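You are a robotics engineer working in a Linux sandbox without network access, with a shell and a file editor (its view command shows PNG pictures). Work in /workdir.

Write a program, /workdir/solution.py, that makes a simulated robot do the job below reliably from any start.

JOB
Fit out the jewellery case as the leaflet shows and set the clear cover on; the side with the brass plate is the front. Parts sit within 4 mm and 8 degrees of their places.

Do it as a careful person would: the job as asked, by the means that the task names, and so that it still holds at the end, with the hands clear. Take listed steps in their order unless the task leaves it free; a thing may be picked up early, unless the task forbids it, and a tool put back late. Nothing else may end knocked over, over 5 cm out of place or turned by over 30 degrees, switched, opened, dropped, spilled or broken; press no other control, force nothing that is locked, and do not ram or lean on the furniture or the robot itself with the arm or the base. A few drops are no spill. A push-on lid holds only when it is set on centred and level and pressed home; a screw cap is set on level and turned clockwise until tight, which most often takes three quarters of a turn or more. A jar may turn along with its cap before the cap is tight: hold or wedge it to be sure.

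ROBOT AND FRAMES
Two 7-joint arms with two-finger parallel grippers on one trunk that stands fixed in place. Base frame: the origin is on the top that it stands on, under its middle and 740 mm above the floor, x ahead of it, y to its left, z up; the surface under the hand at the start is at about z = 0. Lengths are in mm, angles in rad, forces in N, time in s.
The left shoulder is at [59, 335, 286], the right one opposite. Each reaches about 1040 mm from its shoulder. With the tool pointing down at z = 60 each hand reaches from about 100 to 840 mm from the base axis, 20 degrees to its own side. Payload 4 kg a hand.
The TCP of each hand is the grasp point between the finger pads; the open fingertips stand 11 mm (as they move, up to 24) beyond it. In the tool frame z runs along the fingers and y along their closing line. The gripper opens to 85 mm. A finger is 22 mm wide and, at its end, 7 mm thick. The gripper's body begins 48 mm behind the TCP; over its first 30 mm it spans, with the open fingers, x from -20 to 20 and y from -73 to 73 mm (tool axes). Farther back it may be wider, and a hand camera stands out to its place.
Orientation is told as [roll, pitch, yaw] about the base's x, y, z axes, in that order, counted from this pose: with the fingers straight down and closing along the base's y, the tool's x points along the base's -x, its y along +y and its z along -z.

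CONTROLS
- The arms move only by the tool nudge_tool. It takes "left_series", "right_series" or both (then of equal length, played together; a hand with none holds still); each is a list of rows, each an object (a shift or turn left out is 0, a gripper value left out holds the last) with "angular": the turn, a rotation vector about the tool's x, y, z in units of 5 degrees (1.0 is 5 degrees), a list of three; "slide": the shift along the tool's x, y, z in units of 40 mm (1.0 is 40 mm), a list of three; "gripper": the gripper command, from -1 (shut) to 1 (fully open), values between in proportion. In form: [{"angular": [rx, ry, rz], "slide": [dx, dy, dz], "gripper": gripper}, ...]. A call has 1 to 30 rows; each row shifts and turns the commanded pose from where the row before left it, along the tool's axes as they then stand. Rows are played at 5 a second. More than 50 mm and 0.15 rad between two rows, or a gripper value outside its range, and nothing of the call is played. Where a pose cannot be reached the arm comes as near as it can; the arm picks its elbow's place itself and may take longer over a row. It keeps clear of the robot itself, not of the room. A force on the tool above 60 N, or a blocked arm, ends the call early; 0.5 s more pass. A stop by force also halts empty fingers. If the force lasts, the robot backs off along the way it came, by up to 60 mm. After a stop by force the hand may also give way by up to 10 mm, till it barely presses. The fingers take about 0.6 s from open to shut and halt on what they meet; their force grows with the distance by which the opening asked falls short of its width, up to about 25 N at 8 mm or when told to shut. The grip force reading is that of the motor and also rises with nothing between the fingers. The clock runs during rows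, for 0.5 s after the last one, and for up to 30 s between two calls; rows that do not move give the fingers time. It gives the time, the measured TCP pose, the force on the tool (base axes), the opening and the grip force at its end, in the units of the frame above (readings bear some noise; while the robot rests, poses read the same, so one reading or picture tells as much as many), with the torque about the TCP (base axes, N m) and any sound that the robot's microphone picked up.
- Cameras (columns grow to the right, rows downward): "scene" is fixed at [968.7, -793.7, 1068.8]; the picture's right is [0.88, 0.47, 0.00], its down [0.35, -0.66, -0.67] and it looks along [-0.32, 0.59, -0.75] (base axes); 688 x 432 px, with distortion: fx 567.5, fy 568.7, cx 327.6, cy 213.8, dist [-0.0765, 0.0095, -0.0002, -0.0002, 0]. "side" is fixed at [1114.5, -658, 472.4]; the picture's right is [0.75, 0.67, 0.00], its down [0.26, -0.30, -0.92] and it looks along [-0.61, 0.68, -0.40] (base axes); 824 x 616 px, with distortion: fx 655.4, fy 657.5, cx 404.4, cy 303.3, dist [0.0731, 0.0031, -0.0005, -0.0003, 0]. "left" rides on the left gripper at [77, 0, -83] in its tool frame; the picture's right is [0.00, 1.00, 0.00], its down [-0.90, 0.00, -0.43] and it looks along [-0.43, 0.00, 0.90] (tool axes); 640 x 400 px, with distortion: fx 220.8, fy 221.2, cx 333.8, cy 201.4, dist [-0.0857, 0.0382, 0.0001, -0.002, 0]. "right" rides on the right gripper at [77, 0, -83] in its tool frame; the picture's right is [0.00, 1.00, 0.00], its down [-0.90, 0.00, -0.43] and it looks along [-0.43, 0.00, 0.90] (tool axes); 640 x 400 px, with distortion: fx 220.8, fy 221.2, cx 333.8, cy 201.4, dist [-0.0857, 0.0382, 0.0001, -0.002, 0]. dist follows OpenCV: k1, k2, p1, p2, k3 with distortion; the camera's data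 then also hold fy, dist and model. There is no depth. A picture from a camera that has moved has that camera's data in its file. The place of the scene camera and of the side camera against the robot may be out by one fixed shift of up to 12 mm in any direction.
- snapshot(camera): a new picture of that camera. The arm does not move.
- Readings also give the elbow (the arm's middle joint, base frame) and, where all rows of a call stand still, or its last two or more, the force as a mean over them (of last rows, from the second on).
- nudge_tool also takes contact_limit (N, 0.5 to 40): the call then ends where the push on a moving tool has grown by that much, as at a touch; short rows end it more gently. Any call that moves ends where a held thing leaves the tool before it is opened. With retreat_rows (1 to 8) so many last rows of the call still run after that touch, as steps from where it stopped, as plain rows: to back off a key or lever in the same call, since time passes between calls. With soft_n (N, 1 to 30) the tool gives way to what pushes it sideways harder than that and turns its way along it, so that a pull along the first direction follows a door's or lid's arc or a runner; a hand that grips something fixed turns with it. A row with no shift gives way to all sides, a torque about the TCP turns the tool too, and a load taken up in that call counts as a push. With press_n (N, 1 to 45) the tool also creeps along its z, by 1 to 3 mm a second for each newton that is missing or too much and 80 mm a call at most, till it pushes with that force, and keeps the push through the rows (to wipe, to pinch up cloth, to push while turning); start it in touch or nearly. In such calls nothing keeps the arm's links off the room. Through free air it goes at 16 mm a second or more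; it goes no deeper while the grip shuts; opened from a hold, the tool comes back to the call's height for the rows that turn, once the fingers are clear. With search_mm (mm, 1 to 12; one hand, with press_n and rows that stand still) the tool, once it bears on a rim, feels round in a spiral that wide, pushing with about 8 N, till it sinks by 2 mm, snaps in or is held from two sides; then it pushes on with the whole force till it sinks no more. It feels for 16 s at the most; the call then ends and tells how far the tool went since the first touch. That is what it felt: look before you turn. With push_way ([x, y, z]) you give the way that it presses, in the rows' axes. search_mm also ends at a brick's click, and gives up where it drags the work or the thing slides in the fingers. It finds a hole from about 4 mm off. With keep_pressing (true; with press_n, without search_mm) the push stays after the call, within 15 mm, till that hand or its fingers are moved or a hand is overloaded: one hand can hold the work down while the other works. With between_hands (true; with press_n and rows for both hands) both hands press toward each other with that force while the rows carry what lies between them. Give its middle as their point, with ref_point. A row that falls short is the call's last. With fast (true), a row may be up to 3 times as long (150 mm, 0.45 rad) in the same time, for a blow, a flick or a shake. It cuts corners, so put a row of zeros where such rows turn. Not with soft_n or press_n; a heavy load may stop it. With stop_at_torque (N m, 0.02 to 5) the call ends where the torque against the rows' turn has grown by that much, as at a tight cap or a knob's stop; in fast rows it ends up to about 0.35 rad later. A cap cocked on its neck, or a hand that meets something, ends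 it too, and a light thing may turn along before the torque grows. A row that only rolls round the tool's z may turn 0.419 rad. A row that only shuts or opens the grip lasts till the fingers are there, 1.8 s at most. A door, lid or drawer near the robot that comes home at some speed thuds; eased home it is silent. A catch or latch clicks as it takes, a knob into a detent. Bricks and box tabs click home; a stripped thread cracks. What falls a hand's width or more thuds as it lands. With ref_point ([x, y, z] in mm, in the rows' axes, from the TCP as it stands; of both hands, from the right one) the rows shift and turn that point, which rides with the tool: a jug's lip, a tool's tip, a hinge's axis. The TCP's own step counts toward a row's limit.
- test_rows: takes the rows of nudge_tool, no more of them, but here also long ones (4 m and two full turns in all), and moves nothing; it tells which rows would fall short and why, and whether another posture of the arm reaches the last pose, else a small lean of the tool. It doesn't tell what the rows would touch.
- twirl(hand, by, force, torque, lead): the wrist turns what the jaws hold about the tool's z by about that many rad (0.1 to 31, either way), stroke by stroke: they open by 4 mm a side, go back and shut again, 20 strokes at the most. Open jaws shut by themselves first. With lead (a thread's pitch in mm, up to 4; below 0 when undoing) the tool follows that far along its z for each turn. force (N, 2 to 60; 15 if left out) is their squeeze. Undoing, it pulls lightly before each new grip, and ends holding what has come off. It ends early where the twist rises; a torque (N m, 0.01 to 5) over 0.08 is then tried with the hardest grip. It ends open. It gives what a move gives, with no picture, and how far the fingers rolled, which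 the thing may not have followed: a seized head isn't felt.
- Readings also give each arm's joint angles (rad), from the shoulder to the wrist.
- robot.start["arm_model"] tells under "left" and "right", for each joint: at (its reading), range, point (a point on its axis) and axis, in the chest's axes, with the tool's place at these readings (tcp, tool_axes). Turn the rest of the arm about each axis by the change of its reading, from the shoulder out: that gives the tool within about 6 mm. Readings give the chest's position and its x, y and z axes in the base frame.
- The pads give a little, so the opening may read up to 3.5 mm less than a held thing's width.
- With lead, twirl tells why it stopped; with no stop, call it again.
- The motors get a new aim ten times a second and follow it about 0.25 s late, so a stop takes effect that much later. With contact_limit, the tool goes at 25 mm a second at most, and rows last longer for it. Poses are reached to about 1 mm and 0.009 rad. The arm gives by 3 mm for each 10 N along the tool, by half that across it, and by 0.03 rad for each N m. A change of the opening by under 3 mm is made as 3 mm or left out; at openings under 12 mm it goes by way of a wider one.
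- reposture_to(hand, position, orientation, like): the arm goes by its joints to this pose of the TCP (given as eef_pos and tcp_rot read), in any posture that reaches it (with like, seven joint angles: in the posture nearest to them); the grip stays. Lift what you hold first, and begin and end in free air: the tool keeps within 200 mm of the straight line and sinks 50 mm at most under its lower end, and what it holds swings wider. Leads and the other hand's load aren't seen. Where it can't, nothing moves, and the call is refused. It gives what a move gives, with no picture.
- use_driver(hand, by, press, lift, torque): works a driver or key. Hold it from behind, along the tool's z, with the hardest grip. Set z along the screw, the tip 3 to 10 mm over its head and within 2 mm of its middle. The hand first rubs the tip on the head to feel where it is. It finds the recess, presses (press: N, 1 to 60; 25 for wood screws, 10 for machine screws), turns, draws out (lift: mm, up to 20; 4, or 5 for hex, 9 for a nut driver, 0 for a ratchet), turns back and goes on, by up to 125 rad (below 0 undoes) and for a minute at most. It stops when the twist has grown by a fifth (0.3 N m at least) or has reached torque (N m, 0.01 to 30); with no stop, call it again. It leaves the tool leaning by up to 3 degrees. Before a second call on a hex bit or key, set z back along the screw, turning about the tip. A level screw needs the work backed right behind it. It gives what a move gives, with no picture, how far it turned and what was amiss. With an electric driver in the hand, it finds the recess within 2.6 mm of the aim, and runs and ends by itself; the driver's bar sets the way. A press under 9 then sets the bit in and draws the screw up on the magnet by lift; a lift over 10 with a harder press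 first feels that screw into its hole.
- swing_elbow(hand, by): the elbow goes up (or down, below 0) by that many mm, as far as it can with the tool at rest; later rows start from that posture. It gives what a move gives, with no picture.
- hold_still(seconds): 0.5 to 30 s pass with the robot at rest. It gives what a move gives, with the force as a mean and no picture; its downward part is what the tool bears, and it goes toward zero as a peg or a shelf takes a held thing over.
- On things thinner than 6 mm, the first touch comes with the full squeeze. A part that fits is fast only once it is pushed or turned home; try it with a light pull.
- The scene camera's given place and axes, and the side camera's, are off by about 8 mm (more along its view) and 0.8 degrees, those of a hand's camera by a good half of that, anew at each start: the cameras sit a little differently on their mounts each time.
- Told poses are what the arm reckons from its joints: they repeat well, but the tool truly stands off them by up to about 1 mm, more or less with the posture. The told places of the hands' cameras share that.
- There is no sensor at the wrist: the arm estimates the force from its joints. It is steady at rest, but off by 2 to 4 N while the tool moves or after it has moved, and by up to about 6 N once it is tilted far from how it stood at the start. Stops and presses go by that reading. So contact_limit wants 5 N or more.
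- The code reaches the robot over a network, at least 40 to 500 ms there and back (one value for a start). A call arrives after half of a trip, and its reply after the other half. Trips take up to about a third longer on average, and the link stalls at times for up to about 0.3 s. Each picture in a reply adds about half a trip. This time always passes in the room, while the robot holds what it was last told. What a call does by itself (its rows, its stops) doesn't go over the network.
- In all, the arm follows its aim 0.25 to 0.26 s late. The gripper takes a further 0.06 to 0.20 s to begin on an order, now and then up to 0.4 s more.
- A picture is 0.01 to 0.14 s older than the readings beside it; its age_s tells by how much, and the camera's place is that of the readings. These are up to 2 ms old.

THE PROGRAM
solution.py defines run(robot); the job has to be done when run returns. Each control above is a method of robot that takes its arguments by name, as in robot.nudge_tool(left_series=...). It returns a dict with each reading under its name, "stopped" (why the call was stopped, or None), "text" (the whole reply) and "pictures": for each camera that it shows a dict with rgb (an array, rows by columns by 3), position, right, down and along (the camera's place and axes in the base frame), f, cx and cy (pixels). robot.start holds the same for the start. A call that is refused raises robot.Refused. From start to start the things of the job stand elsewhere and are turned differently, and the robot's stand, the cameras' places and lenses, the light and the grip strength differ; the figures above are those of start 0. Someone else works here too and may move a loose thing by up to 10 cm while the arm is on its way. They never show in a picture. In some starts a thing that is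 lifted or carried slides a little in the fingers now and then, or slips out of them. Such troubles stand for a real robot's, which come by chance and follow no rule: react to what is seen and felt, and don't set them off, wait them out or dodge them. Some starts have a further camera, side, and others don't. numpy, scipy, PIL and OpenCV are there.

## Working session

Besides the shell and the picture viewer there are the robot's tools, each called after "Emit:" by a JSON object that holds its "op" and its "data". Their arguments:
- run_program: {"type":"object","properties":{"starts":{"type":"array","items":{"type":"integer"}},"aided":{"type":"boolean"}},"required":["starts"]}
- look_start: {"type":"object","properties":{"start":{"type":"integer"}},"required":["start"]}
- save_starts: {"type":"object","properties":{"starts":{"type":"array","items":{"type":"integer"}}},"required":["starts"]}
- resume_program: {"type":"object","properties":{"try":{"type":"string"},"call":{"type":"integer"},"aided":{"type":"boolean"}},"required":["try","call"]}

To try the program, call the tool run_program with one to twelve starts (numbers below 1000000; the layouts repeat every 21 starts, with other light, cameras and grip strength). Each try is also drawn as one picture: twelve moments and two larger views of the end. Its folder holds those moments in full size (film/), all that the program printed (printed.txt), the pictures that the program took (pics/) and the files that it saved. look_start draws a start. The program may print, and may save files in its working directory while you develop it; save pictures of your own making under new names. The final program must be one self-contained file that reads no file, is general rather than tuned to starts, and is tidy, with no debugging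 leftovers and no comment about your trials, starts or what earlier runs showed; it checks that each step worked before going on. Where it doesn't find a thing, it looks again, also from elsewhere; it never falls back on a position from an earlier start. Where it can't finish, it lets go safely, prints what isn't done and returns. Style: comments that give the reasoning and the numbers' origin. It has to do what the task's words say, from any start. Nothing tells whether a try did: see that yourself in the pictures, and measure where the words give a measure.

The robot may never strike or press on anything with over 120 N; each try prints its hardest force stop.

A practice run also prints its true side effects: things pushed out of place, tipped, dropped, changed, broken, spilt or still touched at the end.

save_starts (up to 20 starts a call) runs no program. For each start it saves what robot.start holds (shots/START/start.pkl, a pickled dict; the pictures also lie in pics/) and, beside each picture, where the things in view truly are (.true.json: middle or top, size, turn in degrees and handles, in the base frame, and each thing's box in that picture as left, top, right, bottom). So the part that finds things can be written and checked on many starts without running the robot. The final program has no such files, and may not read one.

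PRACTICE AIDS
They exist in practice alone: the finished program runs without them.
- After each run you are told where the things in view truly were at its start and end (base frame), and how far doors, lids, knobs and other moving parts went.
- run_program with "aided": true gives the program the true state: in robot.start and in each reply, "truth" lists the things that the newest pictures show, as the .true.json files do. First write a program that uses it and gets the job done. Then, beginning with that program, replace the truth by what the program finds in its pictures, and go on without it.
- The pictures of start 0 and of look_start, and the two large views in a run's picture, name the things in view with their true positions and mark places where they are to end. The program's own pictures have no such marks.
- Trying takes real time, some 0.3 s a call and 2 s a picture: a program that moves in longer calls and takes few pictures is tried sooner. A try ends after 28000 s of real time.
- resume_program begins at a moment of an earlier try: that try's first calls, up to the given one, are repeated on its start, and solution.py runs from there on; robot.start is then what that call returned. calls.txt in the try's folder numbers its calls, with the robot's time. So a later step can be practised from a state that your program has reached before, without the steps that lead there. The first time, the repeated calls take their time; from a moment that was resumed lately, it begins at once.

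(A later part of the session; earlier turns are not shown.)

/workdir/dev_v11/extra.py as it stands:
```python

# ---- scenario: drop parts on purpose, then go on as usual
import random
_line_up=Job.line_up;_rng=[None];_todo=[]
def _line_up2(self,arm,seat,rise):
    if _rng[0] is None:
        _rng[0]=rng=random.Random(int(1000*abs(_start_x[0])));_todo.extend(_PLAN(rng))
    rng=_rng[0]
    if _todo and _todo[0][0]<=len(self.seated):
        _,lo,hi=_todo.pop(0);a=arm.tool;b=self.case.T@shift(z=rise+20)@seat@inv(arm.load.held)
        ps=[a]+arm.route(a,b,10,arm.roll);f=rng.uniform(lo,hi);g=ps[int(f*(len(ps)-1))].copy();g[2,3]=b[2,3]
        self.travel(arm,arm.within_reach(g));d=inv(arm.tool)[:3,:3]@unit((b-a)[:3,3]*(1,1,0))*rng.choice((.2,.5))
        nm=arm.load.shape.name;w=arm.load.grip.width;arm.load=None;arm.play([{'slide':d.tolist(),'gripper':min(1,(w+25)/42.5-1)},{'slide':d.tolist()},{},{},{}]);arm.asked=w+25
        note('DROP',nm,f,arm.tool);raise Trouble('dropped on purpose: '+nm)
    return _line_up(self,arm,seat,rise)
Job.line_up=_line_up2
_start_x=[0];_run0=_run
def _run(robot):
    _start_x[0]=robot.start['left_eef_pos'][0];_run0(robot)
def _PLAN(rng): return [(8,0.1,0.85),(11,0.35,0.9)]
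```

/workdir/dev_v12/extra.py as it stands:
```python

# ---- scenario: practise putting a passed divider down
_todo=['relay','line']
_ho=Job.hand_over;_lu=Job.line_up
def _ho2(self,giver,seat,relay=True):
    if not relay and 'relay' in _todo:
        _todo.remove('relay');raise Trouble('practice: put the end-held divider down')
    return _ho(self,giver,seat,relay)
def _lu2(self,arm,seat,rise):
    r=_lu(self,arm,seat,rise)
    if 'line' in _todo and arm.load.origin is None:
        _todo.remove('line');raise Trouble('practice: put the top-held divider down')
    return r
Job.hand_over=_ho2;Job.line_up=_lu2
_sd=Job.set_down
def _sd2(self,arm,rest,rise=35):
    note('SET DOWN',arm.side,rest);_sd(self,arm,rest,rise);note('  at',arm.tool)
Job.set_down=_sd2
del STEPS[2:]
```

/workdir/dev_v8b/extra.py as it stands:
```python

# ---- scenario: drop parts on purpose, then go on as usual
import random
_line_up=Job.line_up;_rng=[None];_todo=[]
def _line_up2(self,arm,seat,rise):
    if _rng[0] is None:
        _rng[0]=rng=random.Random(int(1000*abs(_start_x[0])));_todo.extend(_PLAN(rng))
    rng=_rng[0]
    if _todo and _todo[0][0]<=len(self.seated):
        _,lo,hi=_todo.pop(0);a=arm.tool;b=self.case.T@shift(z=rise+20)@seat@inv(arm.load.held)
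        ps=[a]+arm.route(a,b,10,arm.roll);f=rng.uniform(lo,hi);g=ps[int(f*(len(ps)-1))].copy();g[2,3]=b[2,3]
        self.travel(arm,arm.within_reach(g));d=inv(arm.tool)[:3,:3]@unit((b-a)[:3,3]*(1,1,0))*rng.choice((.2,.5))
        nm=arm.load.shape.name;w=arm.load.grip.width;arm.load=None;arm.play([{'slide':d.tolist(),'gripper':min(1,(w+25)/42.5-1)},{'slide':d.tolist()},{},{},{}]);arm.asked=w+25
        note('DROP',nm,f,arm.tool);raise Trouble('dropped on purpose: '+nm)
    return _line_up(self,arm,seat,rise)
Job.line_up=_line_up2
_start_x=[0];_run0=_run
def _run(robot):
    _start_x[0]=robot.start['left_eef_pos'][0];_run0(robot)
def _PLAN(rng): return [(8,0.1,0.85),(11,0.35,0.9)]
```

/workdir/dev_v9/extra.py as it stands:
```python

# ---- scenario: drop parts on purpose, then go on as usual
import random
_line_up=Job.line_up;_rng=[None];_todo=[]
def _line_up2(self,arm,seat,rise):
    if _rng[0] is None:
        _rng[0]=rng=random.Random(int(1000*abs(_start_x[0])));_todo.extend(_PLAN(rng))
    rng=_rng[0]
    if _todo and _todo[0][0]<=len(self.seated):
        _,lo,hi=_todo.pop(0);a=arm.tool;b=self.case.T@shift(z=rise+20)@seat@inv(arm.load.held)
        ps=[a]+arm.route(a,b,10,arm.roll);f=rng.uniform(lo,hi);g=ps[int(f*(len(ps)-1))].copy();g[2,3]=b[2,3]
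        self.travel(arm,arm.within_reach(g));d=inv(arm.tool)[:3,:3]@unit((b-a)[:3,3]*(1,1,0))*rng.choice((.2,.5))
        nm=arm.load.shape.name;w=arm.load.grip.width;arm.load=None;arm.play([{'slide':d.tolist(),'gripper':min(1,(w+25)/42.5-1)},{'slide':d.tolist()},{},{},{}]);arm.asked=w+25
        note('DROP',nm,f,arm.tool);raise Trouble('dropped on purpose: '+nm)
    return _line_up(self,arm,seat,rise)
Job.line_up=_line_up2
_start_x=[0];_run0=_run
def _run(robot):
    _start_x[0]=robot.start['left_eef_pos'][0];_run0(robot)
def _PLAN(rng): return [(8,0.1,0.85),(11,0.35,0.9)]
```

```bash
cd /workdir; cat dev/p7_job.py
```

```text
# ------------------------------------------------------------------------------------ the job

HALF_TURN = turn(z=math.pi)  # every part looks the same after it

# A planned move of a part, either to a rest (a pose in the base frame) or to its seat (in the case's).
Move = collections.namedtuple("Move", "arm grip opening rest seat")

# A held part: its pose in the tool's frame, and the tool's pose when it was picked (None after a change of hands).
Load = collections.namedtuple("Load", "shape grip held origin")

# Where to aim, off the measured pose (x, y, turn), try after try: the steps are about as long as a seat has play.
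BIASES = [(1.2 * x, 1.2 * y, 0) for x, y in ((0, 0), (0, 1), (1, 0), (-1, 0), (0, -1), (1, 1), (-1, 1), (1, -1), (-1, -1))]
# The cover can turn about its round knob, and its edges are too faint against the full case to show that.
# It has 2.5 mm of play a side, which is 1.4 degrees either way.
COVER_BIASES = [(0, 0, k * DEG) for k in (0, 2, -2, 4, -4, 6, -6)] + [(2 * x, 2 * y, 0) for x, y, _ in BIASES[1:5]]


def way_into_seat(shape, seat, near, bias, short):
    """The poses by which a part goes into its seat, in the case's frame.

    near is a divider's end (+-1) that is under the camera. The way ends 7 mm below where the part
    is expected to stop, which is short mm over its seat.
    """
    rim = RIM - FLOOR
    if shape in DIVIDERS:
        # Only 0.6 mm is free at each end. So one end dips in first, well short of its wall, and slides up
        # against it; then the other has all the room. The long one's ends, far from the hand, may miss
        # their grooves by more than the 1 mm of play, so each is swayed as it comes to bear.
        corner = shift(near * shape.high[0], 0, -12)
        sway = (0, 1.7, 1.7, -1.7, -1.7, 1, 0) if shape is LONG else [0]
        steps = ((-1.6, 3, 12, [0]), (-1.6, -2, 7, sway), (-1.6, -5, 4, [0]), (1, -5, 4, sway), (1, -5, -2, sway),
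                 (1, -6, -6, [0]), (0.3, -9, -9, [0]), (0, -rim - 7, -rim - 7, [0]))
        return [seat @ shift(near * x + bias[0], y, rim + low) @ corner
                @ turn(y=near * (high - low) / (2 * shape.high[0])) @ inv(corner) for x, low, high, ys in steps for y in ys]
    steps = (0, rim + 8), (0, short - 7)
    if shape is ROLL and seat[1, 3] < -33.5:
        # The first roll of a cell comes down clear of the wall and is pushed to it, to make room.
        steps, bias = ((3, rim + 8), (3, short + 4), (-2, short + 4), (-1.8, short - 7)), (bias[0], 0, 0)
    elif shape is COVER:  # it is turned above the cushions, which stand 11 mm over the rim
        steps = (0, rim + 15), (0, -7)
    return [shift(bias[0], bias[1] + y, z) @ seat @ turn(z=bias[2]) for y, z in steps]


class Job:
    def __init__(self, robot):
        readings = dict(robot.start)
        self.left, self.right = self.arms = [Arm(robot, side, readings) for side in ("left", "right")]
        self.case = None
        self.back = 230.0   # the x of the leaflet's foot
        self.baskets, self.boards = [], []
        self.loose = []     # the parts that are still to go in
        self.seated = []    # (shape, pose in the case's frame) of those that are in
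        self.phantoms = []  # look-alikes that a close look has ruled out
        self.failed = []    # tool poses at which taking or leaving a part came to nothing
        self.setbacks = 0   # troubles since the last part went in
        self.tries = 0      # how often the part at hand has been lowered into the case

    def things(self, *but):
        """All that is known to be on the bench."""
        inside = [Thing(shape, self.case.T @ T) for shape, T in self.seated]
        return [thing for thing in (self.case, *inside, *self.loose, *self.baskets) if thing and thing not in but]

    def partner(self, arm):
        return self.right if arm is self.left else self.left

    # ---- getting about

    def clear(self, T, gap, things, margin=2.5, floor=1.5):
        """Whether the hand can come down to the pose T at that opening, margin off things and floor over the bench."""
        points = apply(T, hand_points(round(gap)))
        x, _, z = points.T
        if (z < np.clip(1.9 * (self.back + 12 - x), floor, 280)).any():  # the leaflet rises at 62 degrees to 265 mm
            return False
        low = np.maximum(points[z < 20], (-np.inf, -np.inf, BOARD / 2))  # there is no way under a board
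        if any(board.distance(low).min(initial=math.inf) < floor for board in self.boards):
            return False
        points = np.vstack([points[z < 100 - up] - up * way_in(T) for up in (0, 10, 25, 45)])
        for thing in things:
            near = points[norm(points - thing.middle, axis=1) < thing.shape.radius + margin]
            if len(near) and thing.distance(near).min() < margin:
                return False
        return True

    def park(self, arm):
        """Takes an arm up and out to its own side."""
        if norm(arm.tool[:3, 3] - arm.home[:3, 3]) > 10:
            arm.go(arm.at_height(arm.tool, 320), arm.home)

    def travel(self, arm, goal):
        """Goes up, over and down to goal, once the other arm is out of the way."""
        self.park(self.partner(arm))
        points, radius = hand_points(round(arm.gap)), 60
        points = points[points[:, 2] > -130]
        if arm.load:
            corners = apply(arm.load.held, arm.load.shape.corners)
            points, radius = np.vstack([points, corners]), max(radius, norm(corners[:, :2], axis=1).max() + 15)
        hang = max(-(points @ T[2, :3]).min() for T in (arm.tool, *arm.route(arm.tool, goal, 40, arm.roll)))
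        start, end = arm.tool[:3, 3] * (1, 1, 0), goal[:3, 3] * (1, 1, 0)
        way, top = unit(end - start), RIM
        for thing in self.things():
            outline = apply(thing.T, thing.shape.points)
            aside = outline * (1, 1, 0) - start
            aside -= np.outer(np.clip(aside @ way, 0, norm(end - start)), way)
            top = outline[norm(aside, axis=1) < radius, 2].max(initial=top)
        height = max(top + 18 + hang, arm.tool[2, 3], goal[2, 3])
        up = arm.at_height(arm.tool, height)
        out = shift(x=max(0, self.back + radius - up[0, 3]) if arm.load else 0) @ up  # to turn clear of the leaflet
        arm.go(up, out, arm.at_height(goal, height), goal)

    def can_join(self, arm, T, other):
        """Whether an arm can go between its parking place and the pose T while its partner stands at the pose other."""
        over = arm.at_height(T, 320)
        way = np.array(arm.route(arm.home, over, 40, 0) + arm.path(over, T, 40, 0))
        return (arm.leeway(way, 0) > 0 and arms_apart(arm, way, self.partner(arm), other).all()
                and self.clear(T, 85, self.things(), 15, 60) and all(hands_apart(there, 85, other, 24) > 25 for there in way[::-1]))

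    def join(self, arm, T):
        """Brings a parked arm, with open fingers, up to its partner."""
        arm.set_gap(85)
        arm.go(arm.at_height(T, 320), T)

    # ---- finding the case and the parts

    def survey(self):
        """Pictures of the whole bench, from higher than the leaflet; each further time from elsewhere."""
        views, aside = [], (0, 60, -60)[self.setbacks % 3]
        for arm, inner, outer in ((self.right, -40, -310), (self.left, 180, 450)):
            for x, y in ((430, inner), (590, inner), (590, outer), (430, outer)):
                self.travel(arm, arm.within_reach(pointing_down((x, y + aside, 310), math.pi)))
                arm.set_gap(85)
                views.append(arm.look())
        return views

    def circle_case(self, arm):
        """Pictures of the case from above, turned three ways, and from outside its long sides."""
        T = self.case.T
        out = heading(T[:3, 3] - arm.shoulder)
        places = [(twist * DEG, T[:2, 3], z, 0) for twist, z in ((70, 130), (180, 170), (290, 130))]
        for normal in (T[:2, 1], -T[:2, 1]):
            if normal[0] > -0.5:  # the side toward the robot is too close to the leaflet
                twist = np.clip((heading(normal) - out + math.pi) % (2 * math.pi), 70 * DEG, 290 * DEG)
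                places.append((twist, T[:2, 3] + (190, 215, 175)[self.setbacks % 3] * normal, 130, CAMERA[0]))
        views = []
        for twist, place, z, back in sorted(places, key=lambda entry: entry[0]):
            self.travel(arm, arm.within_reach(pointing_down((*place, z), out + twist) @ shift(x=-back)))
            views.append(arm.look())
        return views

    def brass(self, views, side):
        """How much yellower and lighter the plinth's side is over the plate's 60 mm than to its left and right.

        It comes to under 0.15 at the back and over 0.75 at the front; None if no view shows it. Seen this
        steeply, the plate seems to lie 2 mm higher for each millimetre of error, so the best height counts.
        """
        x, z = np.arange(-60, 61, 3), np.arange(17)[:, None]
        face = apply(self.case.T, np.stack(np.broadcast_arrays(x, 82.5 * side, z), axis=-1))
        results = []
        for view in views:
            way, pixels = apply(inv(self.case.T), view.pose[:3, 3]) - (0, 82 * side, 5), view.project(face)
            if 8 * view.focal[0] * side * way[1] / (way @ way) > 2 and view.free(pixels).mean() > 0.9:  # two pixels high
                logs = np.log(view.read(view.rgb, pixels) + 6)
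                left, middle, right = (np.median((2 * logs[..., 1] - logs[..., 2])[:, part], axis=1)
                                       for part in (x < -34, abs(x) < 26, x > 34))
                results.append((middle - np.maximum(left, right)).max())
        return np.median(results) if results else None

    def get_bearings(self):
        """Finds the case and its front, how the cameras sit on their mounts, and all the parts."""
        for arm in self.arms:
            arm.eye = Eye()
            arm.unwind()
        views = self.survey()
        self.back = leaflet_edge(views)
        places = footprints(views, self.bench, 1, *STANDING[CASE])
        if not places:
            raise Trouble("the case is not to be seen")
        self.case = Thing(CASE, shift(*places[0][:2]) @ turn(z=places[0][2]))
        close = []
        for arm in (self.right, self.left):
            close += self.circle_case(arm)
            own = [view for view in views + close if view.eye is arm.eye]
            self.case.T, support = fit(CASE, own, self.case.T, (0.003, 0.003, 0.5, 50, 50, 0.7),
                                       (20, 14, 10, 6, 4, 2.5, 2, 1.5, 1.5), eye=arm.eye)
            note("calibrated", arm.side, support, arm.eye.fix, self.case.T, true(self.case))  # dev
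            if support < 0.68:  # it comes to 0.8 or more if the case has stood still
                raise Trouble("the pictures of the case disagree")
            arm.eye.doubt = 1.5
        gold = [0.43 if value is None else value for value in (self.brass(close, side) for side in (-1, 1))]
        note("gold", gold, "back", self.back)  # dev
        if abs(gold[0] - gold[1]) < 0.2:
            raise Trouble("the brass plate is not to be seen")
        if gold[1] > gold[0]:
            self.case.T = self.case.T @ HALF_TURN
        self.take_stock(views)
        self.setbacks = 0

    @property
    def bench(self):
        """The x and y bounds of where to search; the bench ends 385 mm ahead of the leaflet."""
        return self.back, self.back + 395, -560, 700

    def take_stock(self, views):
        """Searches the bench for all parts that aren't in the case yet."""
        counts = collections.Counter(shape for shape, _ in STEPS[len(self.seated):])
        self.boards, self.loose = find_boards(views, self.bench), []
        self.baskets = find_baskets(views, self.back, self.boards)
        note("boards", [b.T for b in self.boards], "baskets", [b.T for b in self.baskets])  # dev
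        for shape in sorted(counts, key=lambda shape: shape is not COVER):  # its glints could pass for dividers
            self.loose += search(shape, views, self.bench, counts[shape], self.things() + self.phantoms)
        for thing in self.loose: note("found", thing.shape.name, thing.T, true(thing))  # dev

    def fit_case(self, views, T, reaches, others=()):
        """Fits the case, with what is in it, from the pose T on; gives its pose and least support."""
        shape = case_with(min(len(self.seated), 4))
        others = [*others, *(Thing(other, T @ seat) for other, seat in self.seated[4:])]
        T, _ = fit(shape, views, laid_flat(CASE, T, 0), UPRIGHT, reaches, others=others)
        return T, least_support(shape, views, T, others)

    def track_case(self, views, others=()):
        """Measures the case anew, as it slides when pushed; False if it isn't about where it was."""
        # A narrow search can miss it, a wide one can stray to a board's edge.
        T, support = max((self.fit_case(views, self.case.T, (20, 14, 10, 6, 4, 2.5, 2, 1.5)[first:], others)
                          for first in (5, 3, 0)), key=lambda result: result[1])
        note("  case", support, inv(self.case.T) @ T, true(Thing(CASE, T)))  # dev
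        if support <= 0.55: show(views, [(CASE, T)])  # dev
        if support > 0.55:  # it comes to over 0.65 in its place and under 0.5 beside it
            self.case.T = T
        return support > 0.55

    def find_case(self, views, others=()):
        """Finds the case anew, as someone may have moved it; its front is where it turned least."""
        guesses = [self.case.T]
        for x, y, yaw, _ in footprints(views, self.bench, 2, *STANDING[CASE]):
            guesses += [shift(x, y) @ turn(z=yaw + k * math.pi / 2) for k in range(4)
                        if math.cos(yaw + k * math.pi / 2 - heading(self.case.T[:, 0])) > 0]
        fits = [self.fit_case(nearest_views(views, T[:3, 3], 2), T, (14, 10, 6, 4, 2.5, 2, 1.5), others) for T in guesses]
        T, support = max(fits, key=lambda result: result[1])
        note("  find case", [s for _, s in fits], inv(self.case.T) @ T, true(Thing(CASE, T)))  # dev
        if support < 0.4:
            raise Trouble("the case is not to be seen")
        self.case.T = T

    def close_views(self, arm, thing, T):
        """Pictures of a thing from either side and from over it, the hand turned as in the pose T."""
        over = pointing_down((*T[:2, 3], thing.top + 55), heading(T[:3, 1]) - math.pi / 2)
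        goals = sorted((over @ shift(-45, y) for y in (-115, 115)), key=lambda T: norm((T - arm.tool)[:3, 3]))
        views = []
        for goal in (over, *goals) if norm(arm.tool[:2, 3] - T[:2, 3]) < 20 else (*goals, over):
            while not self.clear(arm.within_reach(goal), 85, self.things(), 12):
                goal = shift(4, 0, 10) @ goal
            self.travel(arm, arm.within_reach(goal))
            arm.set_gap(85)
            views.append(arm.look())
        return views

    def facing(self, thing):
        """The nearer arm, and a pose over a thing with the fingers across its x and the camera outward."""
< truncated lines 260-485 >
...ey=lambda result: result[1])
            note("  passing", [s for _, s in fits], inv(expected) @ part, true(Thing(shape, part)))  # dev
            show(views, [(shape, part)], [hand])  # dev
            if support < FOUND:
                break
            held, there = inv(giver.tool) @ part, part @ move.grip.T
            giver.load = giver.load._replace(held=held)
            if norm(rotvec(inv(taker.tool) @ there)) < 15 * DEG:
                taker.set_gap(move.opening)
                taker.go(there @ shift(z=-30), there, step=5, contact_limit=10)
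                self.squeeze(taker, shape, move.grip)
                giver.load, taker.load = None, Load(shape, move.grip, inv(taker.tool) @ part, None)
                giver.set_gap(giver.gap + 20)
                giver.go(giver.tool @ shift(z=-70), step=15)
                self.take(taker, shape, move.grip, part, None)
                return move
        raise Trouble(f"the {shape.name} could not be passed to the other hand")

    def drag(self, thing):
        """Presses on a part that leaves the fingers no room, and draws it by a free way to where they have some."""
        shape, things = thing.shape, self.things(thing)
        skin, yaw = apply(thing.T, shape.skin[0]), heading(thing.T[:, 0])
        holds = [grip for grip in (scoops(thing) if shape in DIVIDERS else grips(shape)) for T in [thing.T @ grip.T]
                 if grip.cost < 6 and abs(T[2, 1]) < 0.35 and min(strain(arm, T) for arm in self.arms) < 9]
        holds = holds[::len(holds) // 40 + 1]

        def overlap(way):
            return -min(0, *(other.distance(skin + way + (0, 0, 2)).min() for other in things + self.boards))

        def merit(way):
            room = next((spare for spare in (22, 14, 7) for grip in holds
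                         if self.has_room(shift(*way) @ thing.T @ grip.T, grip.width, spare, things)), 0)
            return room - norm(way) / 10 if room else norm(way) / 100

        ways = [apply(turn(z=yaw + k * math.pi / 8), (length, 0, 0)) for length in (13, 22, 35, 55) for k in range(16)]
        ways = [way for way in ways if (skin + way)[:, 0].min() > min(self.back + 40, skin[:, 0].min() - 1)
                and all(overlap(share * way) < overlap(0 * way) + 0.5 for share in (0.25, 0.5, 0.75, 1))]
        for way in sorted(ways, key=merit, reverse=True)[self.setbacks // 3:]:
            # Ahead of its middle, so that it trails straight.
            ahead = thing.middle + 0.4 * unit(way) * ((skin - thing.middle) @ unit(way)).max()
            near = skin[np.argsort(norm((skin - ahead)[:, :2], axis=1))[:20]]
            spot = (*near[:, :2].mean(axis=0), near[:, 2].max() + tip_reach(0))
            options = [(strain(arm, T), arm, T) for arm in self.arms for k in range(8)
                       for T in [pointing_down(spot, yaw + k * math.pi / 4)]
                       if all(self.clear(shift(*share * way) @ T, 0, things, 1, 0) for share in (0, 0.5, 1))]
            cost, arm, T = min(options, key=lambda option: option[0], default=(math.inf, None, None))
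            note("  drag", shape.name, len(ways), way, merit(way), cost, T)  # dev
            if cost < math.inf:
                self.travel(arm, shift(z=30) @ T)
                arm.set_gap(1)
                arm.feel(shift(z=-8) @ T, step=3, contact_limit=6)
                arm.feel(shift(*way) @ arm.tool, step=3, press_n=7)
                return arm.go(shift(z=50) @ arm.tool, step=20)

    def let_go(self, arm):
        """Opens the fingers a little and draws them up off the part."""
        width, arm.load = arm.load.grip.width, None
        arm.set_gap(width + 10)
        arm.go(arm.within_reach(shift(*-35 * way_in(arm.tool)) @ arm.tool), step=15)

    def set_down(self, arm, rest, rise=35):
        """Puts the held part down at a pose in the base frame, feeling its way for the last rise mm."""
        load = arm.load
        T = rest @ inv(load.held)
        self.travel(arm, shift(z=rise) @ T)
        arm.feel(shift(z=-10) @ T, step=3, contact_limit=12)
        self.loose.append(Thing(load.shape, arm.tool @ load.held))
        self.let_go(arm)

    def bare(self, shape, rest):
        """Whether a part can be left at that pose: well inside the bench, away from all things and off the rack's posts."""
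        shadow = apply(rest, shape.skin[0]) * (1, 1, 0)
        if shape in DIVIDERS and abs(rest[2, 1]) < 0.4:  # on its edge, it wouldn't show against the wooden bench
            if not any(board.distance(shadow[::10] + (0, 0, BOARD / 2)).max() < 0 for board in self.boards):
                return False
        return (self.back + 40 < shadow[:, 0].min() and shadow[:, 0].max() < self.back + 340
                and all(thing.distance(shadow + (0, 0, 15)).min() > 25 for thing in self.things())
                and all(board.distance(shadow + (0, 0, BOARD + 5)).min() > 4.5 for board in self.boards))

    def put_back(self, arm):
        """Sets a held part down where it came from or, if that won't do, on a bare place near the case."""
        shape, grip, held, origin = arm.load
        tilts = np.radians((0, -35, 35, -90, 90))  # depending on the grip, a part has to lean or lie on its side
        rests = np.array([resting(shape, turn(y=slope) @ turn(x=roll), 0, 0, yaw * DEG, BOARD)
                          for yaw in range(0, 360, 30) for slope in tilts for roll in tilts])
        spots = np.array([shift(self.back + x, y) for x in range(90, 300, 30) for y in range(-400, 601, 30)])
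        rests = (spots[:, None] @ rests).reshape(-1, 4, 4)
        costs = strain(arm, rests @ inv(held)) + 60 * (1 - rests[:, 2, 2]) + norm((rests - self.case.T)[:, :2, 3], axis=1) / 100
        if origin is not None:
            rests, costs = np.vstack([[origin @ held], rests]), np.r_[0, costs]
        tools = rests @ inv(held)
        for T in self.failed:
            costs += 15 * (norm((tools - T)[:, :3, 3], axis=1) < 60)
        for k in np.argsort(costs)[:np.isfinite(costs).sum()]:
            if (k == 0 and origin is not None
                    or self.bare(shape, rests[k]) and self.clear(tools[k], grip.width + 10, self.things(), 6)):
                try:
                    return self.set_down(arm, rests[k])
                except Trouble:
                    self.failed.append(tools[k])
                    raise
        raise Trouble(f"there is no room to put the {shape.name} down")

    def line_up(self, arm, seat, rise):
        """Brings the held part over its seat, as seen by the camera that measured it; gives its pose in the hand."""
        shape, held = arm.load.shape, arm.load.held
        self.travel(arm, self.case.T @ shift(z=rise + 12) @ seat @ inv(held))
        for attempt in range(5):
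            view = arm.look()
            part = Thing(shape, view.tool @ held)
            if not self.track_case([view], [part]):
                arm.go(arm.at_height(arm.tool, arm.tool[2, 3] + 110))
                self.find_case([arm.look()], [Thing(shape, arm.tool @ held)])
                self.travel(arm, self.case.T @ shift(z=rise + 12) @ seat @ inv(held))
                continue
            if shape in DIVIDERS:  # free of the rack and against the dark lining, its sides show best
                part.T = max((part.T @ shift(y=y / 10) for y in range(-18, 19)), key=lambda T: crispness(shape, view, T))
                note("  refit", inv(arm.tool @ held) @ part.T, inv(arm.tool) @ part.T)  # dev
            show([view], [(shape, part.T), (CASE, self.case.T)], [part, *self.things(self.case)])  # dev
            goal = self.case.T @ shift(z=rise) @ seat
            note("  miss", inv(goal) @ part.T, true(part))  # dev
            if apart(shape, part.T, goal) < 3:
                return inv(arm.tool) @ part.T
            arm.go(goal @ inv(part.T) @ arm.tool)
        raise Trouble(f"the {shape.name} could not be brought over its place")

    def insert(self, arm, seat):
        """Puts the held part into its seat, a pose in the case's frame, and lets go.

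        One that meets a rim is lifted and tried a little aside or turned. A divider turns in the fingers
        at that, so it is put back first, which squares it again.
        """
        shape, short = arm.load.shape, arm.load.grip.short
        top = max([RIM] + [Thing(*entry).top for entry in self.seated if shape is not ROLL])
        held = self.line_up(arm, seat, top + 8 - apply(seat, shape.corners)[:, 2].min())
        over, home = arm.tool[2, 3], (self.case.T @ seat @ inv(held))[2, 3]
        self.tries += 1
        for bias in [BIASES[self.tries - 1]] if shape in DIVIDERS else COVER_BIASES if shape is COVER else BIASES:
            way = [self.case.T @ T @ inv(held) for T in way_into_seat(shape, seat, np.sign(held[0, 0]), bias, short)]
            arm.feel(*way, step=2, contact_limit=12 if shape is LONG else 8)
            note("  inserted, short by", arm.tool[2, 3] - home - short, short, bias, arm.read("ft_force"), arm.gap)  # dev
            if shape is SHORT and 4 < arm.tool[2, 3] - home < 14:  # it bears on the other half of the joint, 12 mm up
                arm.play([{}] * 5, press_n=9, search_mm=2, push_way=(-arm.tool[2, :3]).tolist())
                arm.feel(shift(z=2) @ arm.tool, step=2)  # 9 N bend the arm by nearly 3 mm
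                note("  searched, short by", arm.tool[2, 3] - home - short, short, arm.read("ft_force"))  # dev
            # This low, its cell guides a part the rest of the way; a divider with an end on the rim stays 8 mm up.
            if arm.tool[2, 3] - home < (4 if shape in DIVIDERS else max(9, short + 4)):
                return self.let_go(arm)
            arm.go(arm.at_height(arm.tool, max(way[0][2, 3], arm.tool[2, 3] + 3)), step=4)
        show([arm.look()], [(shape, self.case.T @ seat), (CASE, self.case.T)], [])  # dev
        arm.go(arm.at_height(arm.tool, over + 12), step=8)
        raise Trouble(f"the {shape.name} did not go in")

    def check(self, arm, shape, seat, T):
        """Looks whether a part sits in its seat, the hand turned as in the pose T, and notes it."""
        thing = Thing(shape, self.case.T @ seat)
        views = self.close_views(arm, thing, T)
        good = self.track_case(views, [thing]) and sits(shape, views, self.case.T @ seat, self.things())
        show(views, [(shape, self.case.T @ seat), (CASE, self.case.T)], self.things(self.case))  # dev
        if good:
            self.seated.append((shape, seat))
            self.phantoms, self.failed, self.setbacks, self.tries = [], [], 0, 0
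        return good

    def take_off(self, cover):
        """Stands a cover that has come down askew on a board again, where its turn can be measured."""
        for spot in self.free_spots(cover):
            _, move = self.plan(cover, inv(self.case.T) @ shift(*spot, BOARD) @ turn(z=math.pi / 2))
            if move:
                self.pick(cover, move)
                move.arm.go(move.arm.at_height(move.arm.tool, 220), step=10)  # an edge may hang 45 mm low
                self.set_down(move.arm, self.case.T @ move.seat, 70)
                return self.take_stock(self.survey())
        raise Trouble("there is no room for the cover")

    def advance(self, shape, seat):
        """Makes one move toward getting a part of that shape into its seat."""
        plans = [(*self.plan(thing, seat), thing) for thing in self.loose if thing.shape is shape]
        if not plans:
            self.phantoms = []
            raise Trouble(f"no {shape.name} is to be seen")
        # One that has come to lie in the case is in the others' way.
        _, move, thing = min(plans, key=lambda plan: (not over_case(self.case, plan[2].middle), plan[0]))
        self.inspect(thing, *((move.arm, thing.T @ move.grip.T) if move else self.facing(thing)))
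        if shape is COVER and askew(thing.T):
            return self.take_off(thing)
        _, move = self.plan(thing, seat)
        if not move and shape not in DIVIDERS:
            _, move = self.plan(thing, seat, self.free_spots(thing))
        if move:
            self.pick(thing, move)
        else:
            giver = self.scoop(thing, seat) if shape in DIVIDERS else None
            if not giver:
                self.drag(thing)
                raise Trouble(f"there was no room to grip the {shape.name}")
            move = self.hand_over(giver, seat)
            if move.seat is None:
                move = self.hand_over(move.arm, seat, relay=False)
        if move.seat is None:
            self.set_down(move.arm, move.rest)
        else:
            self.insert(move.arm, move.seat)
            if not self.check(move.arm, shape, move.seat, move.arm.tool):
                raise Trouble(f"the {shape.name} does not sit in its place")

    def free_hands(self):
        """Puts back what a hand still holds."""
        for arm in sorted(self.arms, key=lambda arm: arm.load is not None):
            arm.unwind()
            if arm.asked == 0:
                arm.play([{}] * 4)  # fingers that lost a part take a moment to shut
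                if arm.load and arm.load.grip.holds(arm.gap):
                    self.put_back(arm)
                else:
                    arm.load = None
                    arm.set_gap(min(arm.gap + 10, 85))

    def recover(self):
        """Frees the hands and finds everything anew; the part at hand may have dropped into its seat."""
        self.free_hands()
        views = self.survey()
        self.find_case(views)
        shape, seat = STEPS[len(self.seated)]
        there = Thing(shape, self.case.T @ seat)
        near = nearest_views(views, there.middle, 2)
        if contrast(KNOB, near, there.T) > 0.08 if shape is COVER else topside(shape, near, there.T) > 0.2:
            arm, T = self.facing(there)
            self.check(arm, shape, seat, T)
        self.take_stock(views)

    def withdraw(self):
        """Leaves the hands empty and clear of the work."""
        for attempt in range(3):
            try:
                self.free_hands()
                for arm in self.arms:
                    self.park(arm)
                return
            except Trouble as trouble:
                print(trouble)


def run(robot):
    job = Job(robot)
    step = job.get_bearings
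    if restore(job): step = None  # dev
    while len(job.seated) < len(STEPS) and job.setbacks < 8:
        try:
            if step:
                step()
            else:
                checkpoint(job)  # dev
                job.advance(*STEPS[len(job.seated)])
            step = None
        except Exception as trouble:  # pictures that show too little can also upset a computation
            note("TROUBLE", trouble, "" if isinstance(trouble, Trouble) else traceback.format_exc())  # dev
            print(trouble)
            job.setbacks += 1
            step = step or job.recover
    job.withdraw()
    missing = [shape.name for shape, _ in STEPS[len(job.seated):]]
    print(f"Not in place: {', '.join(missing)}." if missing else "The case is fitted out and covered.")
```

```bash
cd /workdir; cp -r dev dev_v13; sed -n 360,400p runs/038_start229/calls.txt | cut -c1-200; cat dev/extra.py; cat runs/038_start229/printed.txt
```

```text
360 621.6 s nudge_tool
361 622.6 s nudge_tool
362 625.4 s nudge_tool
363 628.1 s nudge_tool
364 629.9 s nudge_tool
365 630.8 s nudge_tool
366 634.3 s nudge_tool
367 636.3 s nudge_tool
368 638.0 s nudge_tool
369 638.3 s snapshot
370 638.6 s snapshot
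371 640.3 s nudge_tool
372 644.0 s nudge_tool
373 646.0 s nudge_tool
374 649.8 s nudge_tool
375 652.6 s nudge_tool
376 654.1 s nudge_tool
377 655.9 s nudge_tool
378 660.1 s nudge_tool
379 661.8 s nudge_tool
380 663.2 s nudge_tool
381 666.1 s nudge_tool
382 668.9 s nudge_tool
383 669.9 s nudge_tool
384 673.4 s nudge_tool
385 674.7 s nudge_tool
386 676.4 s nudge_tool
387 676.7 s snapshot
388 678.6 s nudge_tool
389 679.6 s nudge_tool
390 679.9 s snapshot
391 683.0 s nudge_tool
392 684.8 s nudge_tool
393 685.0 s snapshot
394 687.0 s nudge_tool
395 688.0 s nudge_tool
396 688.2 s snapshot
397 689.3 s nudge_tool
398 691.0 s nudge_tool
399 694.6 s nudge_tool
400 695.5 s nudge_tool

# ---- scenario: carry on from a state in which three dividers are in
_gb=Job.get_bearings
def _gb2(self):
    self.seated=[]
    ts=Job.take_stock
    def ts2(s,views):
        s.seated=list(STEPS[:3]);ts(s,views)
    Job.take_stock=ts2
    try: _gb(self)
    finally: Job.take_stock=ts
Job.get_bearings=_gb2
del STEPS[4:]
import base64
_st=pickle.loads(base64.b64decode('gASV7QYAAAAAAAB9lCiMDmNoZXN0IHBvc2l0aW9ulF2UKEc/uZmZmZmZmkc/uZmZmZmZmkdAcdszMzMzM2WMCWFybV9tb2RlbJR9lCiMBGxlZnSUfZQojAJhdJRdlChHP7UW2w3YL9dHP9WAskIHC41Hv+FO45Lh73RHP/gGL1mJ3xFHP8ZoXbdrO7hHP/WgzxgAp8ZHQAQKYiPhhphljAVyYW5nZZRdlChdlChHwAhvRJEpiJBHQAhvRJEpiJBlXZQoR8ABl8b70nPWR0ABl8b70nPWZV2UKEfACG9EkSmIkEdACG9EkSmIkGVdlChHP6HfuTibUgBHQAQ+717IDHRlXZQoR8AIb0SRKYiQR0AIb0SRKYiQZV2UKEfAAFYZEUj9oEdAAFYZEUj9oGVdlChHwAhvRJEpiJBHQAhvRJEpiJBlZYwFcG9pbnSUXZQoXZQoR0BOAAAAAAAAR0B0oAAAAAAAR8BgCZmZmZmaZV2UKEdATjMzMzMzM0dAdPZmZmZmZkcAAAAAAAAAAGVdlChHQGBDMzMzMzNHQHUAAAAAAABHQGjWZmZmZmZlXZQoR0BodmZmZmZmR0B0UZmZmZmaR0B45MzMzMzNZV2UKEdAdjzMzMzMzUdAaOAAAAAAAEdAdiTMzMzMzWVdlChHQHtuZmZmZmZHQGEszMzMzM1HQHS0zMzMzM1lXZQoR0B7bmZmZmZmR0BhJmZmZmZmR0BkfMzMzMzNZWWMBGF4aXOUXZQoXZQoRwAAAAAAAAAARwAAAAAAAAAAR7/wAAAAAAAAZV2UKEc/tRGc4HX2/Uc/7+QlruYx+UcAAAAAAAAAAGVdlChHP9UHyEtdzGRHv5vAGjbi6xxHP+42ETQE6ktlXZQoRz/hwo9cKPXDRz/qD5CWu5jIR7/FvAGjbi6yZV2UKEc/6R+KCQLeAUe/4pD/lyR0VEe/y7mMfigkC2VdlChHP+MFUyYXwb5HP+m8AaNuLrJHPzOpKjBVMmFlXZQoRz9G8AaNuLrHR78aNuLrHEMtR7/wAAAAAAAAZWWMBnNsaWRlc5RdlCiJiYmJiYmJZYwDdGNwlF2UKEdAe3AAAAAAAEdAYSZmZmZmZkdANczMzMzMzWWMCXRvb2xfYXhlc5RdlChdlChHv/AAAAAAAABHAAAAAAAAAABHv0bwBo24usdlXZQoRwAAAAAAAAAARz/wAAAAAAAAR78aNuLrHEMtZV2UKEc/RvAGjbi6x0e/Gjbi6xxDLUe/8AAAAAAAAGVldYwFcmlnaHSUfZQoaAddlChHv9KFM7EHdGlHP+EYk3S8an9Hv+xFjNIK+i9HP/fwBo24usdHP9raZhKD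kENHP/TwOvt+kQBHQAQNQCSzPbBlaAldlChdlChHwAhvRJEpiJBHQAhvRJEpiJBlXZQoR8ABl8b70nPWR0ABl8b70nPWZV2UKEfACG9EkSmIkEdACG9EkSmIkGVdlChHP6HfuTibUgBHQAQ+717IDHRlXZQoR8AIb0SRKYiQR0AIb0SRKYiQZV2UKEfAAFYZEUj9oEdAAFYZEUj9oGVdlChHwAhvRJEpiJBHQAhvRJEpiJBlZWgSXZQoXZQoR0BOAAAAAAAAR8B0oAAAAAAAR8BgCZmZmZmaZV2UKEdATUAAAAAAAEfAdPMzMzMzM0cAAAAAAAAAAGVdlChHQGPpmZmZmZpHwHc8zMzMzM1HQGajMzMzMzNlXZQoR0BwMZmZmZmaR8B41MzMzMzNR0B2yzMzMzMzZV2UKEdAeiTMzMzMzUfAcQ5mZmZmZkdAc5gAAAAAAGVdlChHQH9LMzMzMzNHwGqDMzMzMzNHQHHhmZmZmZplXZQoR0B/TMzMzMzNR8BqeZmZmZmaR0BdrMzMzMzNZWVoG12UKF2UKEcAAAAAAAAAAEcAAAAAAAAAAEc/8AAAAAAAAGVdlChHP9JCWu5jH4pHP+6rNnoPkJdHAAAAAAAAAABlXZQoR7/fO2RaHKwIRz/ClenhsImgR7/ritq59Vm0ZV2UKEe/3TqSowVTJkc/6YhllK9PDkc/2S8an752yWVdlChHv+jnA6+36RBHv+JSvTw2ETRHP9CBbwBo24xlXZQoR7/i92X9itq6Rz/pxqfvnbItR78aNuLrHEMtZV2UKEe/UgW8AaNuL0e/Sjbi6xxDLUc/8AAAAAAAAGVlaCRdlCiJiYmJiYmJZWgmXZQoR0B/TmZmZmZmR8BqdmZmZmZmR8A3ZmZmZmZmZWgoXZQoXZQoR7/wAAAAAAAARz9KNuLrHEMtR79SBbwBo24vZV2UKEc/Sjbi6xxDLUc/8AAAAAAAAEc/Sjbi6xxDLWVdlChHP1IFvAGjbi9HP0o24uscQy1Hv/AAAAAAAABlZXV1dS4='));_run3=run
def run(robot):
    class W:
        start={**_st,**robot.start};Refused=robot.Refused
        def __getattr__(s,n): return getattr(robot,n)
    _run3(W())
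the long divider did not go in
the left arm was stopped in row 2 (left hand): the held thing left the tool
the short divider could not be passed to the other hand
the short divider did not go in
the short divider did not go in
the short divider did not go in
the short divider did not go in
the short divider did not go in
the short divider did not go in
Not in place: short divider, ring roll, ring roll, ring roll, ring roll, ring cone, watch pillow, watch pillow, cover.
```

```bash
cd /workdir; sed -n 258,490p dev/p7_job.py
```

```text
    def facing(self, thing):
        """The nearer arm, and a pose over a thing with the fingers across its x and the camera outward."""
        arm = min(self.arms, key=lambda arm: norm(arm.shoulder - thing.middle))
        along = thing.T[:3, 0] * np.sign(thing.T[:2, 0] @ (arm.shoulder - thing.middle)[:2])
        return arm, pointing_down(thing.middle, heading(along))

    def inspect(self, thing, arm, T):
        """Measures a loose part from close by, the hand turned as in the pose T."""
        shape, views, others = thing.shape, self.close_views(arm, thing, T), self.things(thing)
        T, merit = refit(shape, views, thing.T, others, (12, 8, 6, 4, 2.5, 2, 1.5))
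        note("inspect", shape.name, T, merit, "was", thing.T, true(Thing(shape, T)))  # dev
        if shape is COVER:  # some degrees off, half of its faint edges still fit
            T, merit = max((T, merit), fit_cover(views, apply(T, KNOB.middle), others), key=lambda result: result[1])
            note("  turned", T, merit, true(Thing(shape, T)))  # dev
        elif merit < SURE:
            upright = fit_upright(shape, views, *thing.middle[:2], heading(T[:, 0]), others)
            T, merit = fit_about(shape, views, *max((T, merit), upright, key=lambda result: result[1]), others)
            note("  again", T, merit, true(Thing(shape, T)))  # dev
        show(views, [(shape, T)], others)  # dev
        if merit < FOUND:
            self.phantoms = [thing, *self.phantoms][:2]
            raise Trouble(f"the {shape.name} is not where it was")
        thing.T = T @ OVERTURN if shape in DIVIDERS and overturned(shape, views, T) else T

    # ---- planning

    def free_spots(self, thing):
        """Places where a board is seen to be bare, with room for a part, the roomiest first."""
        arm = min(self.arms, key=lambda arm: norm(arm.shoulder - thing.middle))
        over = pointing_down((*(thing.T[:2, 3] + self.case.T[:2, 3]) / 2, 230), math.pi)
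        views = []
        for y in (-70, 70):
            self.travel(arm, arm.within_reach(shift(y=y) @ over))
            views.append(arm.look())
        x, y, board = map_from_above(views, "board", (BOARD,), self.bench)
        cells = np.stack([x, y, 0 * x + BOARD + 14], axis=-1)
        for other in self.things(thing):  # the board shows through the cover
            board[other.distance(cells.reshape(-1, 3)).reshape(x.shape) < 5] = 0
        room = CELL * cv2.distanceTransform((board > 0.7).astype(np.uint8), cv2.DIST_L2, 5)
        spots = []
        while len(spots) < 12 and room.max() > min(norm(thing.shape.high[:2]) + 4, 70):
            spots.append(cells.reshape(-1, 3)[room.argmax(), :2])
            room[np.hypot(x - spots[-1][0], y - spots[-1][1]) < 35] = 0
        note("spots", spots)  # dev
        return spots

    def plan(self, thing, seat, spots=()):
        """The cost of the easiest way from where a part lies to its seat, and the first move of it.

        The way may lead over rests on the spots, to change hands or to stand the part up. It is
        the shortest path through poses and grips; only the grips on that path are tested for room.
        """
        shape, things, seats = thing.shape, self.things(thing), (seat, seat @ HALF_TURN)
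        start, slack = thing.T, 0
        if shape in DIVIDERS:  # the squeeze rights one that leans a little
            if abs(start[2, 1]) > 0.6 or start[2, 2] < 0:
                return math.inf, None
            start, slack = uprighted(start), 24 * abs(start[2, 1])
        attitudes = [np.eye(4)]
        if shape in (ROLL, PILLOW):
            attitudes += [turn(*sign * math.pi / 2 * axis) for sign in (-1, 1) for axis in np.eye(3)[:2]]
        elif shape is CONE and lean(start) > 60 * DEG:  # let go 40 degrees short of upright, it falls on its foot
            attitudes += [pose(axes=start[:3, :3]), *(turn(*sign * 40 * DEG * axis) for sign in (-1, 1) for axis in np.eye(3)[:2])]
        rests = [resting(shape, attitude, *spot, yaw, BOARD)
                 for spot in spots for attitude in attitudes for yaw in np.arange(12) * 30 * DEG]
        poses = np.array([start, *rests, *(self.case.T @ T for T in seats)])
        holds = list(itertools.product(self.arms, grips(shape)))
        tools = poses[:, None] @ np.array([grip.T for grip in grips(shape)])
        cost = np.hstack([np.where(abs(tools[..., 2, 1]) < 0.35, strain(arm, tools), np.inf) for arm in self.arms])
        cost += [grip.cost / 2 for _, grip in holds]
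        cost[1:-2] += np.repeat(0.2 * np.arange(len(spots)), 12 * len(attitudes))[:, None]
        cost[-2:, [not grip.seats for _, grip in holds]] = np.inf
        for T in self.failed:
            cost[0] += 15 * np.tile([apart(hand_shape(40), T, tool) < 60 for tool in tools[0]], 2)

        @functools.lru_cache(None)
        def opening(at, hold):
            grip, around = holds[hold][1], [Thing(shape, poses[at]), *things]
            return next((grip.width + slack + spare for spare, margin in ([(18, 6)] if at else [(18, 2.5), (9, 2.5), (6, 1)])
                         if self.clear(poses[at] @ grip.T, grip.width + slack + spare, around, margin)), None)

        while True:
            lying = np.r_[np.full(len(rests) + 1, np.inf), 0, 0]  # the cost from each pose on
            for _ in range(3):
                held = (cost + lying[:, None]).min(axis=0)        # and from each grip on
                lying[:-2] = 10 + (cost[:-2] + held).min(axis=1)
            if lying[0] == np.inf:
                return math.inf, None
            path, at = [], 0
            while at <= len(rests) and len(path) < 6:
                hold = np.argmin(cost[at] + held)
                path.append((at, hold))
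                at = np.argmin(cost[:, hold] + lying)
                path.append((at, hold))
            cramped = [step for step in path if step[0] <= len(rests) and not opening(*step)]
            if not cramped:
                to, hold = path[1]
                note("  plan", lying[0], [(holds[h][0].side, poses[a], poses[a] @ holds[h][1].T) for a, h in path] if rests else "")  # dev
                goal = (rests[to - 1], None) if to <= len(rests) else (None, seats[to - len(rests) - 1])
                return lying[0], Move(*holds[hold], opening(0, hold), *goal)
            cost[cramped[0]] = np.inf

    def plan_hand_over(self, giver, shape, held, seat, relay=True):
        """The easiest way to pass a divider, held at that pose in the tool's frame, to the other hand.

        Gives its cost, the giver's pose for it, and the taker's move. A taker that can't reach the
        seat only relays the divider: it holds an end, till the giver has taken it by the top.
        """
        taker, options = self.partner(giver), []
        poses = np.array([shift(self.back + x, y) for x in (130, 200) for y in (-80, 0, 80, 160)])
        poses = (poses[:, None] @ slants()).reshape(-1, 4, 4)
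        poses[:, 2, 3] = 130 - (poses[:, 2, :3] @ apply(held, shape.corners).T).min(axis=1)  # just over the cover
        for grip in grips(shape):
            if hands_apart(grip.T, 26, inv(held), 24) < 4 or not (grip.seats or relay):
                continue
            if grip.seats:
                onward, end = min(((strain(taker, self.case.T @ T @ grip.T), T) for T in (seat, seat @ HALF_TURN)),
                                  key=lambda option: option[0])
            else:
                onward, end = 20 + self.plan_hand_over(taker, shape, inv(grip.T), seat, False)[0], None
            costs = onward + strain(giver, poses) + strain(taker, poses @ held @ grip.T)
            options += [(costs[k], poses[k], Move(taker, grip, 26, None, end)) for k in np.flatnonzero(costs < np.inf)]
        for cost, T, move in sorted(options, key=lambda option: option[0]):
            there = T @ held @ move.grip.T
            if (arms_apart(giver, T, taker, there) and self.clear(T, 24, self.things(), 15, 60)
                    and self.can_join(taker, there @ shift(z=-70), T) and self.can_join(giver, T @ shift(z=-70), there)):
                return cost, T, move
        return math.inf, None, None

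    # ---- handling

    def take(self, arm, shape, grip, T, origin):
        """Notes that a hand holds a part that is at the pose T; its camera measures how it sits there."""
        view = arm.look()
        axes = view.tool[:3, :3]
        if shape in DIVIDERS:
            centred, twist, reaches = view.tool @ flat_on_pads(inv(view.tool) @ T), 0.0005, (4, 2.5, 2, 1.5)
        else:  # a wider search would take the cone's foot for its shaded lower edge
            centred, twist, reaches = shift(*axes[:, 1] * (axes[:, 1] @ (view.tool - T @ grip.T)[:3, 3])) @ T, 0.03, (2, 1.5, 1.5)
        T, _ = fit(shape, [view], centred, (0.0005, 0.0005, twist, 1, 2, 0.02), reaches, axes, self.things())
        if shape in (ROLL, PILLOW):  # seen from this one side, a cushion fits 0.7 mm too far from the camera
            T = shift(*0.7 * axes[:, 0]) @ T
        note("  in hand", _, "moved", inv(centred) @ T, true(Thing(shape, T)))  # dev
        show([view], [(shape, T)], self.things())  # dev
        arm.load = Load(shape, grip, inv(view.tool) @ T, origin)

    def squeeze(self, arm, shape, grip):
        gap = arm.set_gap(0)
        note("gripped", shape.name, gap, arm.read("grasp_force"), arm.tool, arm.read("ft_force"))  # dev
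        if not grip.holds(gap):
            raise Trouble(f"the fingers did not close on the {shape.name}")

    def pick(self, thing, move):
        """Grips a part, and measures how it sits in the fingers while it still stands."""
        arm, shape = move.arm, thing.shape
        start = uprighted(thing.T) if shape in DIVIDERS else thing.T
        T = start @ move.grip.T
        self.travel(arm, shift(*-40 * way_in(T)) @ T)
        arm.set_gap(move.opening)
        try:
            arm.go(T, step=5, contact_limit=12)
            self.squeeze(arm, shape, move.grip)
        except Trouble:
            self.failed.append(T)
            raise
        self.loose.remove(thing)
        self.take(arm, shape, move.grip, start, arm.tool)

    def has_room(self, T, width, spare, things):
        """Whether the fingers can open that much wider than a part and shut on it again, about touching the bench."""
        return all(self.clear(T, gap, things, 0.5, -1.2) for gap in (width + spare + 2, width))

    def scoop(self, thing, seat):
        """Grips a fallen divider across its width; gives the arm that holds it, or None if it is hemmed in."""
        shape, things, options = thing.shape, self.things(thing), []
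        for grip in scoops(thing):
            T = thing.T @ grip.T
            spare = next((spare for spare in (12, 8, 5) if self.has_room(T, grip.width, spare, things)), None)
            options += [(strain(arm, T) + grip.cost + 15 / spare, arm, grip, grip.width + spare)
                        for arm in self.arms if spare and strain(arm, T) < math.inf]
        tried = []
        for _, arm, grip, opening in sorted(options, key=lambda option: option[0]):
            T = thing.T @ grip.T
            if any(abs(grip.T[0, 3] - place) < 18 for place in tried):
                continue
            if self.plan_hand_over(arm, shape, inv(grip.T), seat)[0] == math.inf:
                continue
            tried.append(grip.T[0, 3])
            self.travel(arm, T @ shift(z=-45))
            arm.set_gap(opening)
            arm.go(T @ shift(z=-14), step=8, contact_limit=10)
            # There are only 4 mm to catch it by, so the fingertips feel for the bench.
            arm.feel(T @ shift(z=3), step=1.5, contact_limit=6)
            short = -(inv(T) @ arm.tool)[2, 3]
            note("  scoop", arm.side, grip.T[0, 3], grip.width, opening, "short by", short, arm.read("ft_force"))  # dev
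            if short < 1.5:
                self.squeeze(arm, shape, grip)
                self.loose.remove(thing)
                view = arm.look()
                show([view], [(shape, thing.T)], self.things())  # dev
                arm.load = Load(shape, grip, inv(view.tool) @ thing.T, arm.tool)
                return arm
            arm.go(T @ shift(z=-45), step=15)
        return None

    def hand_over(self, giver, seat, relay=True):
        """Has the other hand take a scooped divider by its faces; gives that hand's move."""
        shape, held = giver.load.shape, giver.load.held
        for attempt in range(3):
            _, T, move = self.plan_hand_over(giver, shape, held, seat, relay)
            if not move:
                break
            taker = move.arm
            note("  hand over", giver.side, T, T @ held @ move.grip.T)  # dev
            self.travel(giver, T)
            self.join(taker, T @ held @ move.grip.T @ shift(z=-70))
            views, expected = [giver.look(), taker.look()], giver.tool @ held
            hand = Thing(hand_shape(round(giver.gap)), giver.tool)
            if giver.gap > 8:
                fits = [fit(shape, views, expected @ turn(x=roll * DEG), FREE, (10, 7, 4, 2.5, 2, 2), others=[hand])
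                        for roll in (0, -20, 20, -45, 45)]
            elif abs(held[1, 1]) < 0.95:  # the squeeze has rolled it onto its faces, and up between the pads
                fits = [fit(shape, views, giver.tool @ shift(z=-up) @ flat_on_pads(held), (0.002, 0.05, 0.002, 2, 2, 5),
                            (4, 2.5, 2, 1.5), giver.tool[:3, :3], [hand]) for up in (0, 4, 8, 12)]
            else:  # held by its faces, it shows only its edge; but the pads fix all else than the arms' errors
                part = giver.tool @ flat_on_pads(held)
                fits = [fit(shape, views[1:], part, (0.001, 0.001, 0.002, 0.02, 5, 0.02), (3, 2.5, 2), part[:3, :3], [hand])]
            part, support = max(fits, key=lambda result: result[1])
            note("  passing", [s for _, s in fits], inv(expected) @ part, true(Thing(shape, part)))  # dev
            show(views, [(shape, part)], [hand])  # dev
            if support < FOUND:
                break
            held, there = inv(giver.tool) @ part, part @ move.grip.T
```

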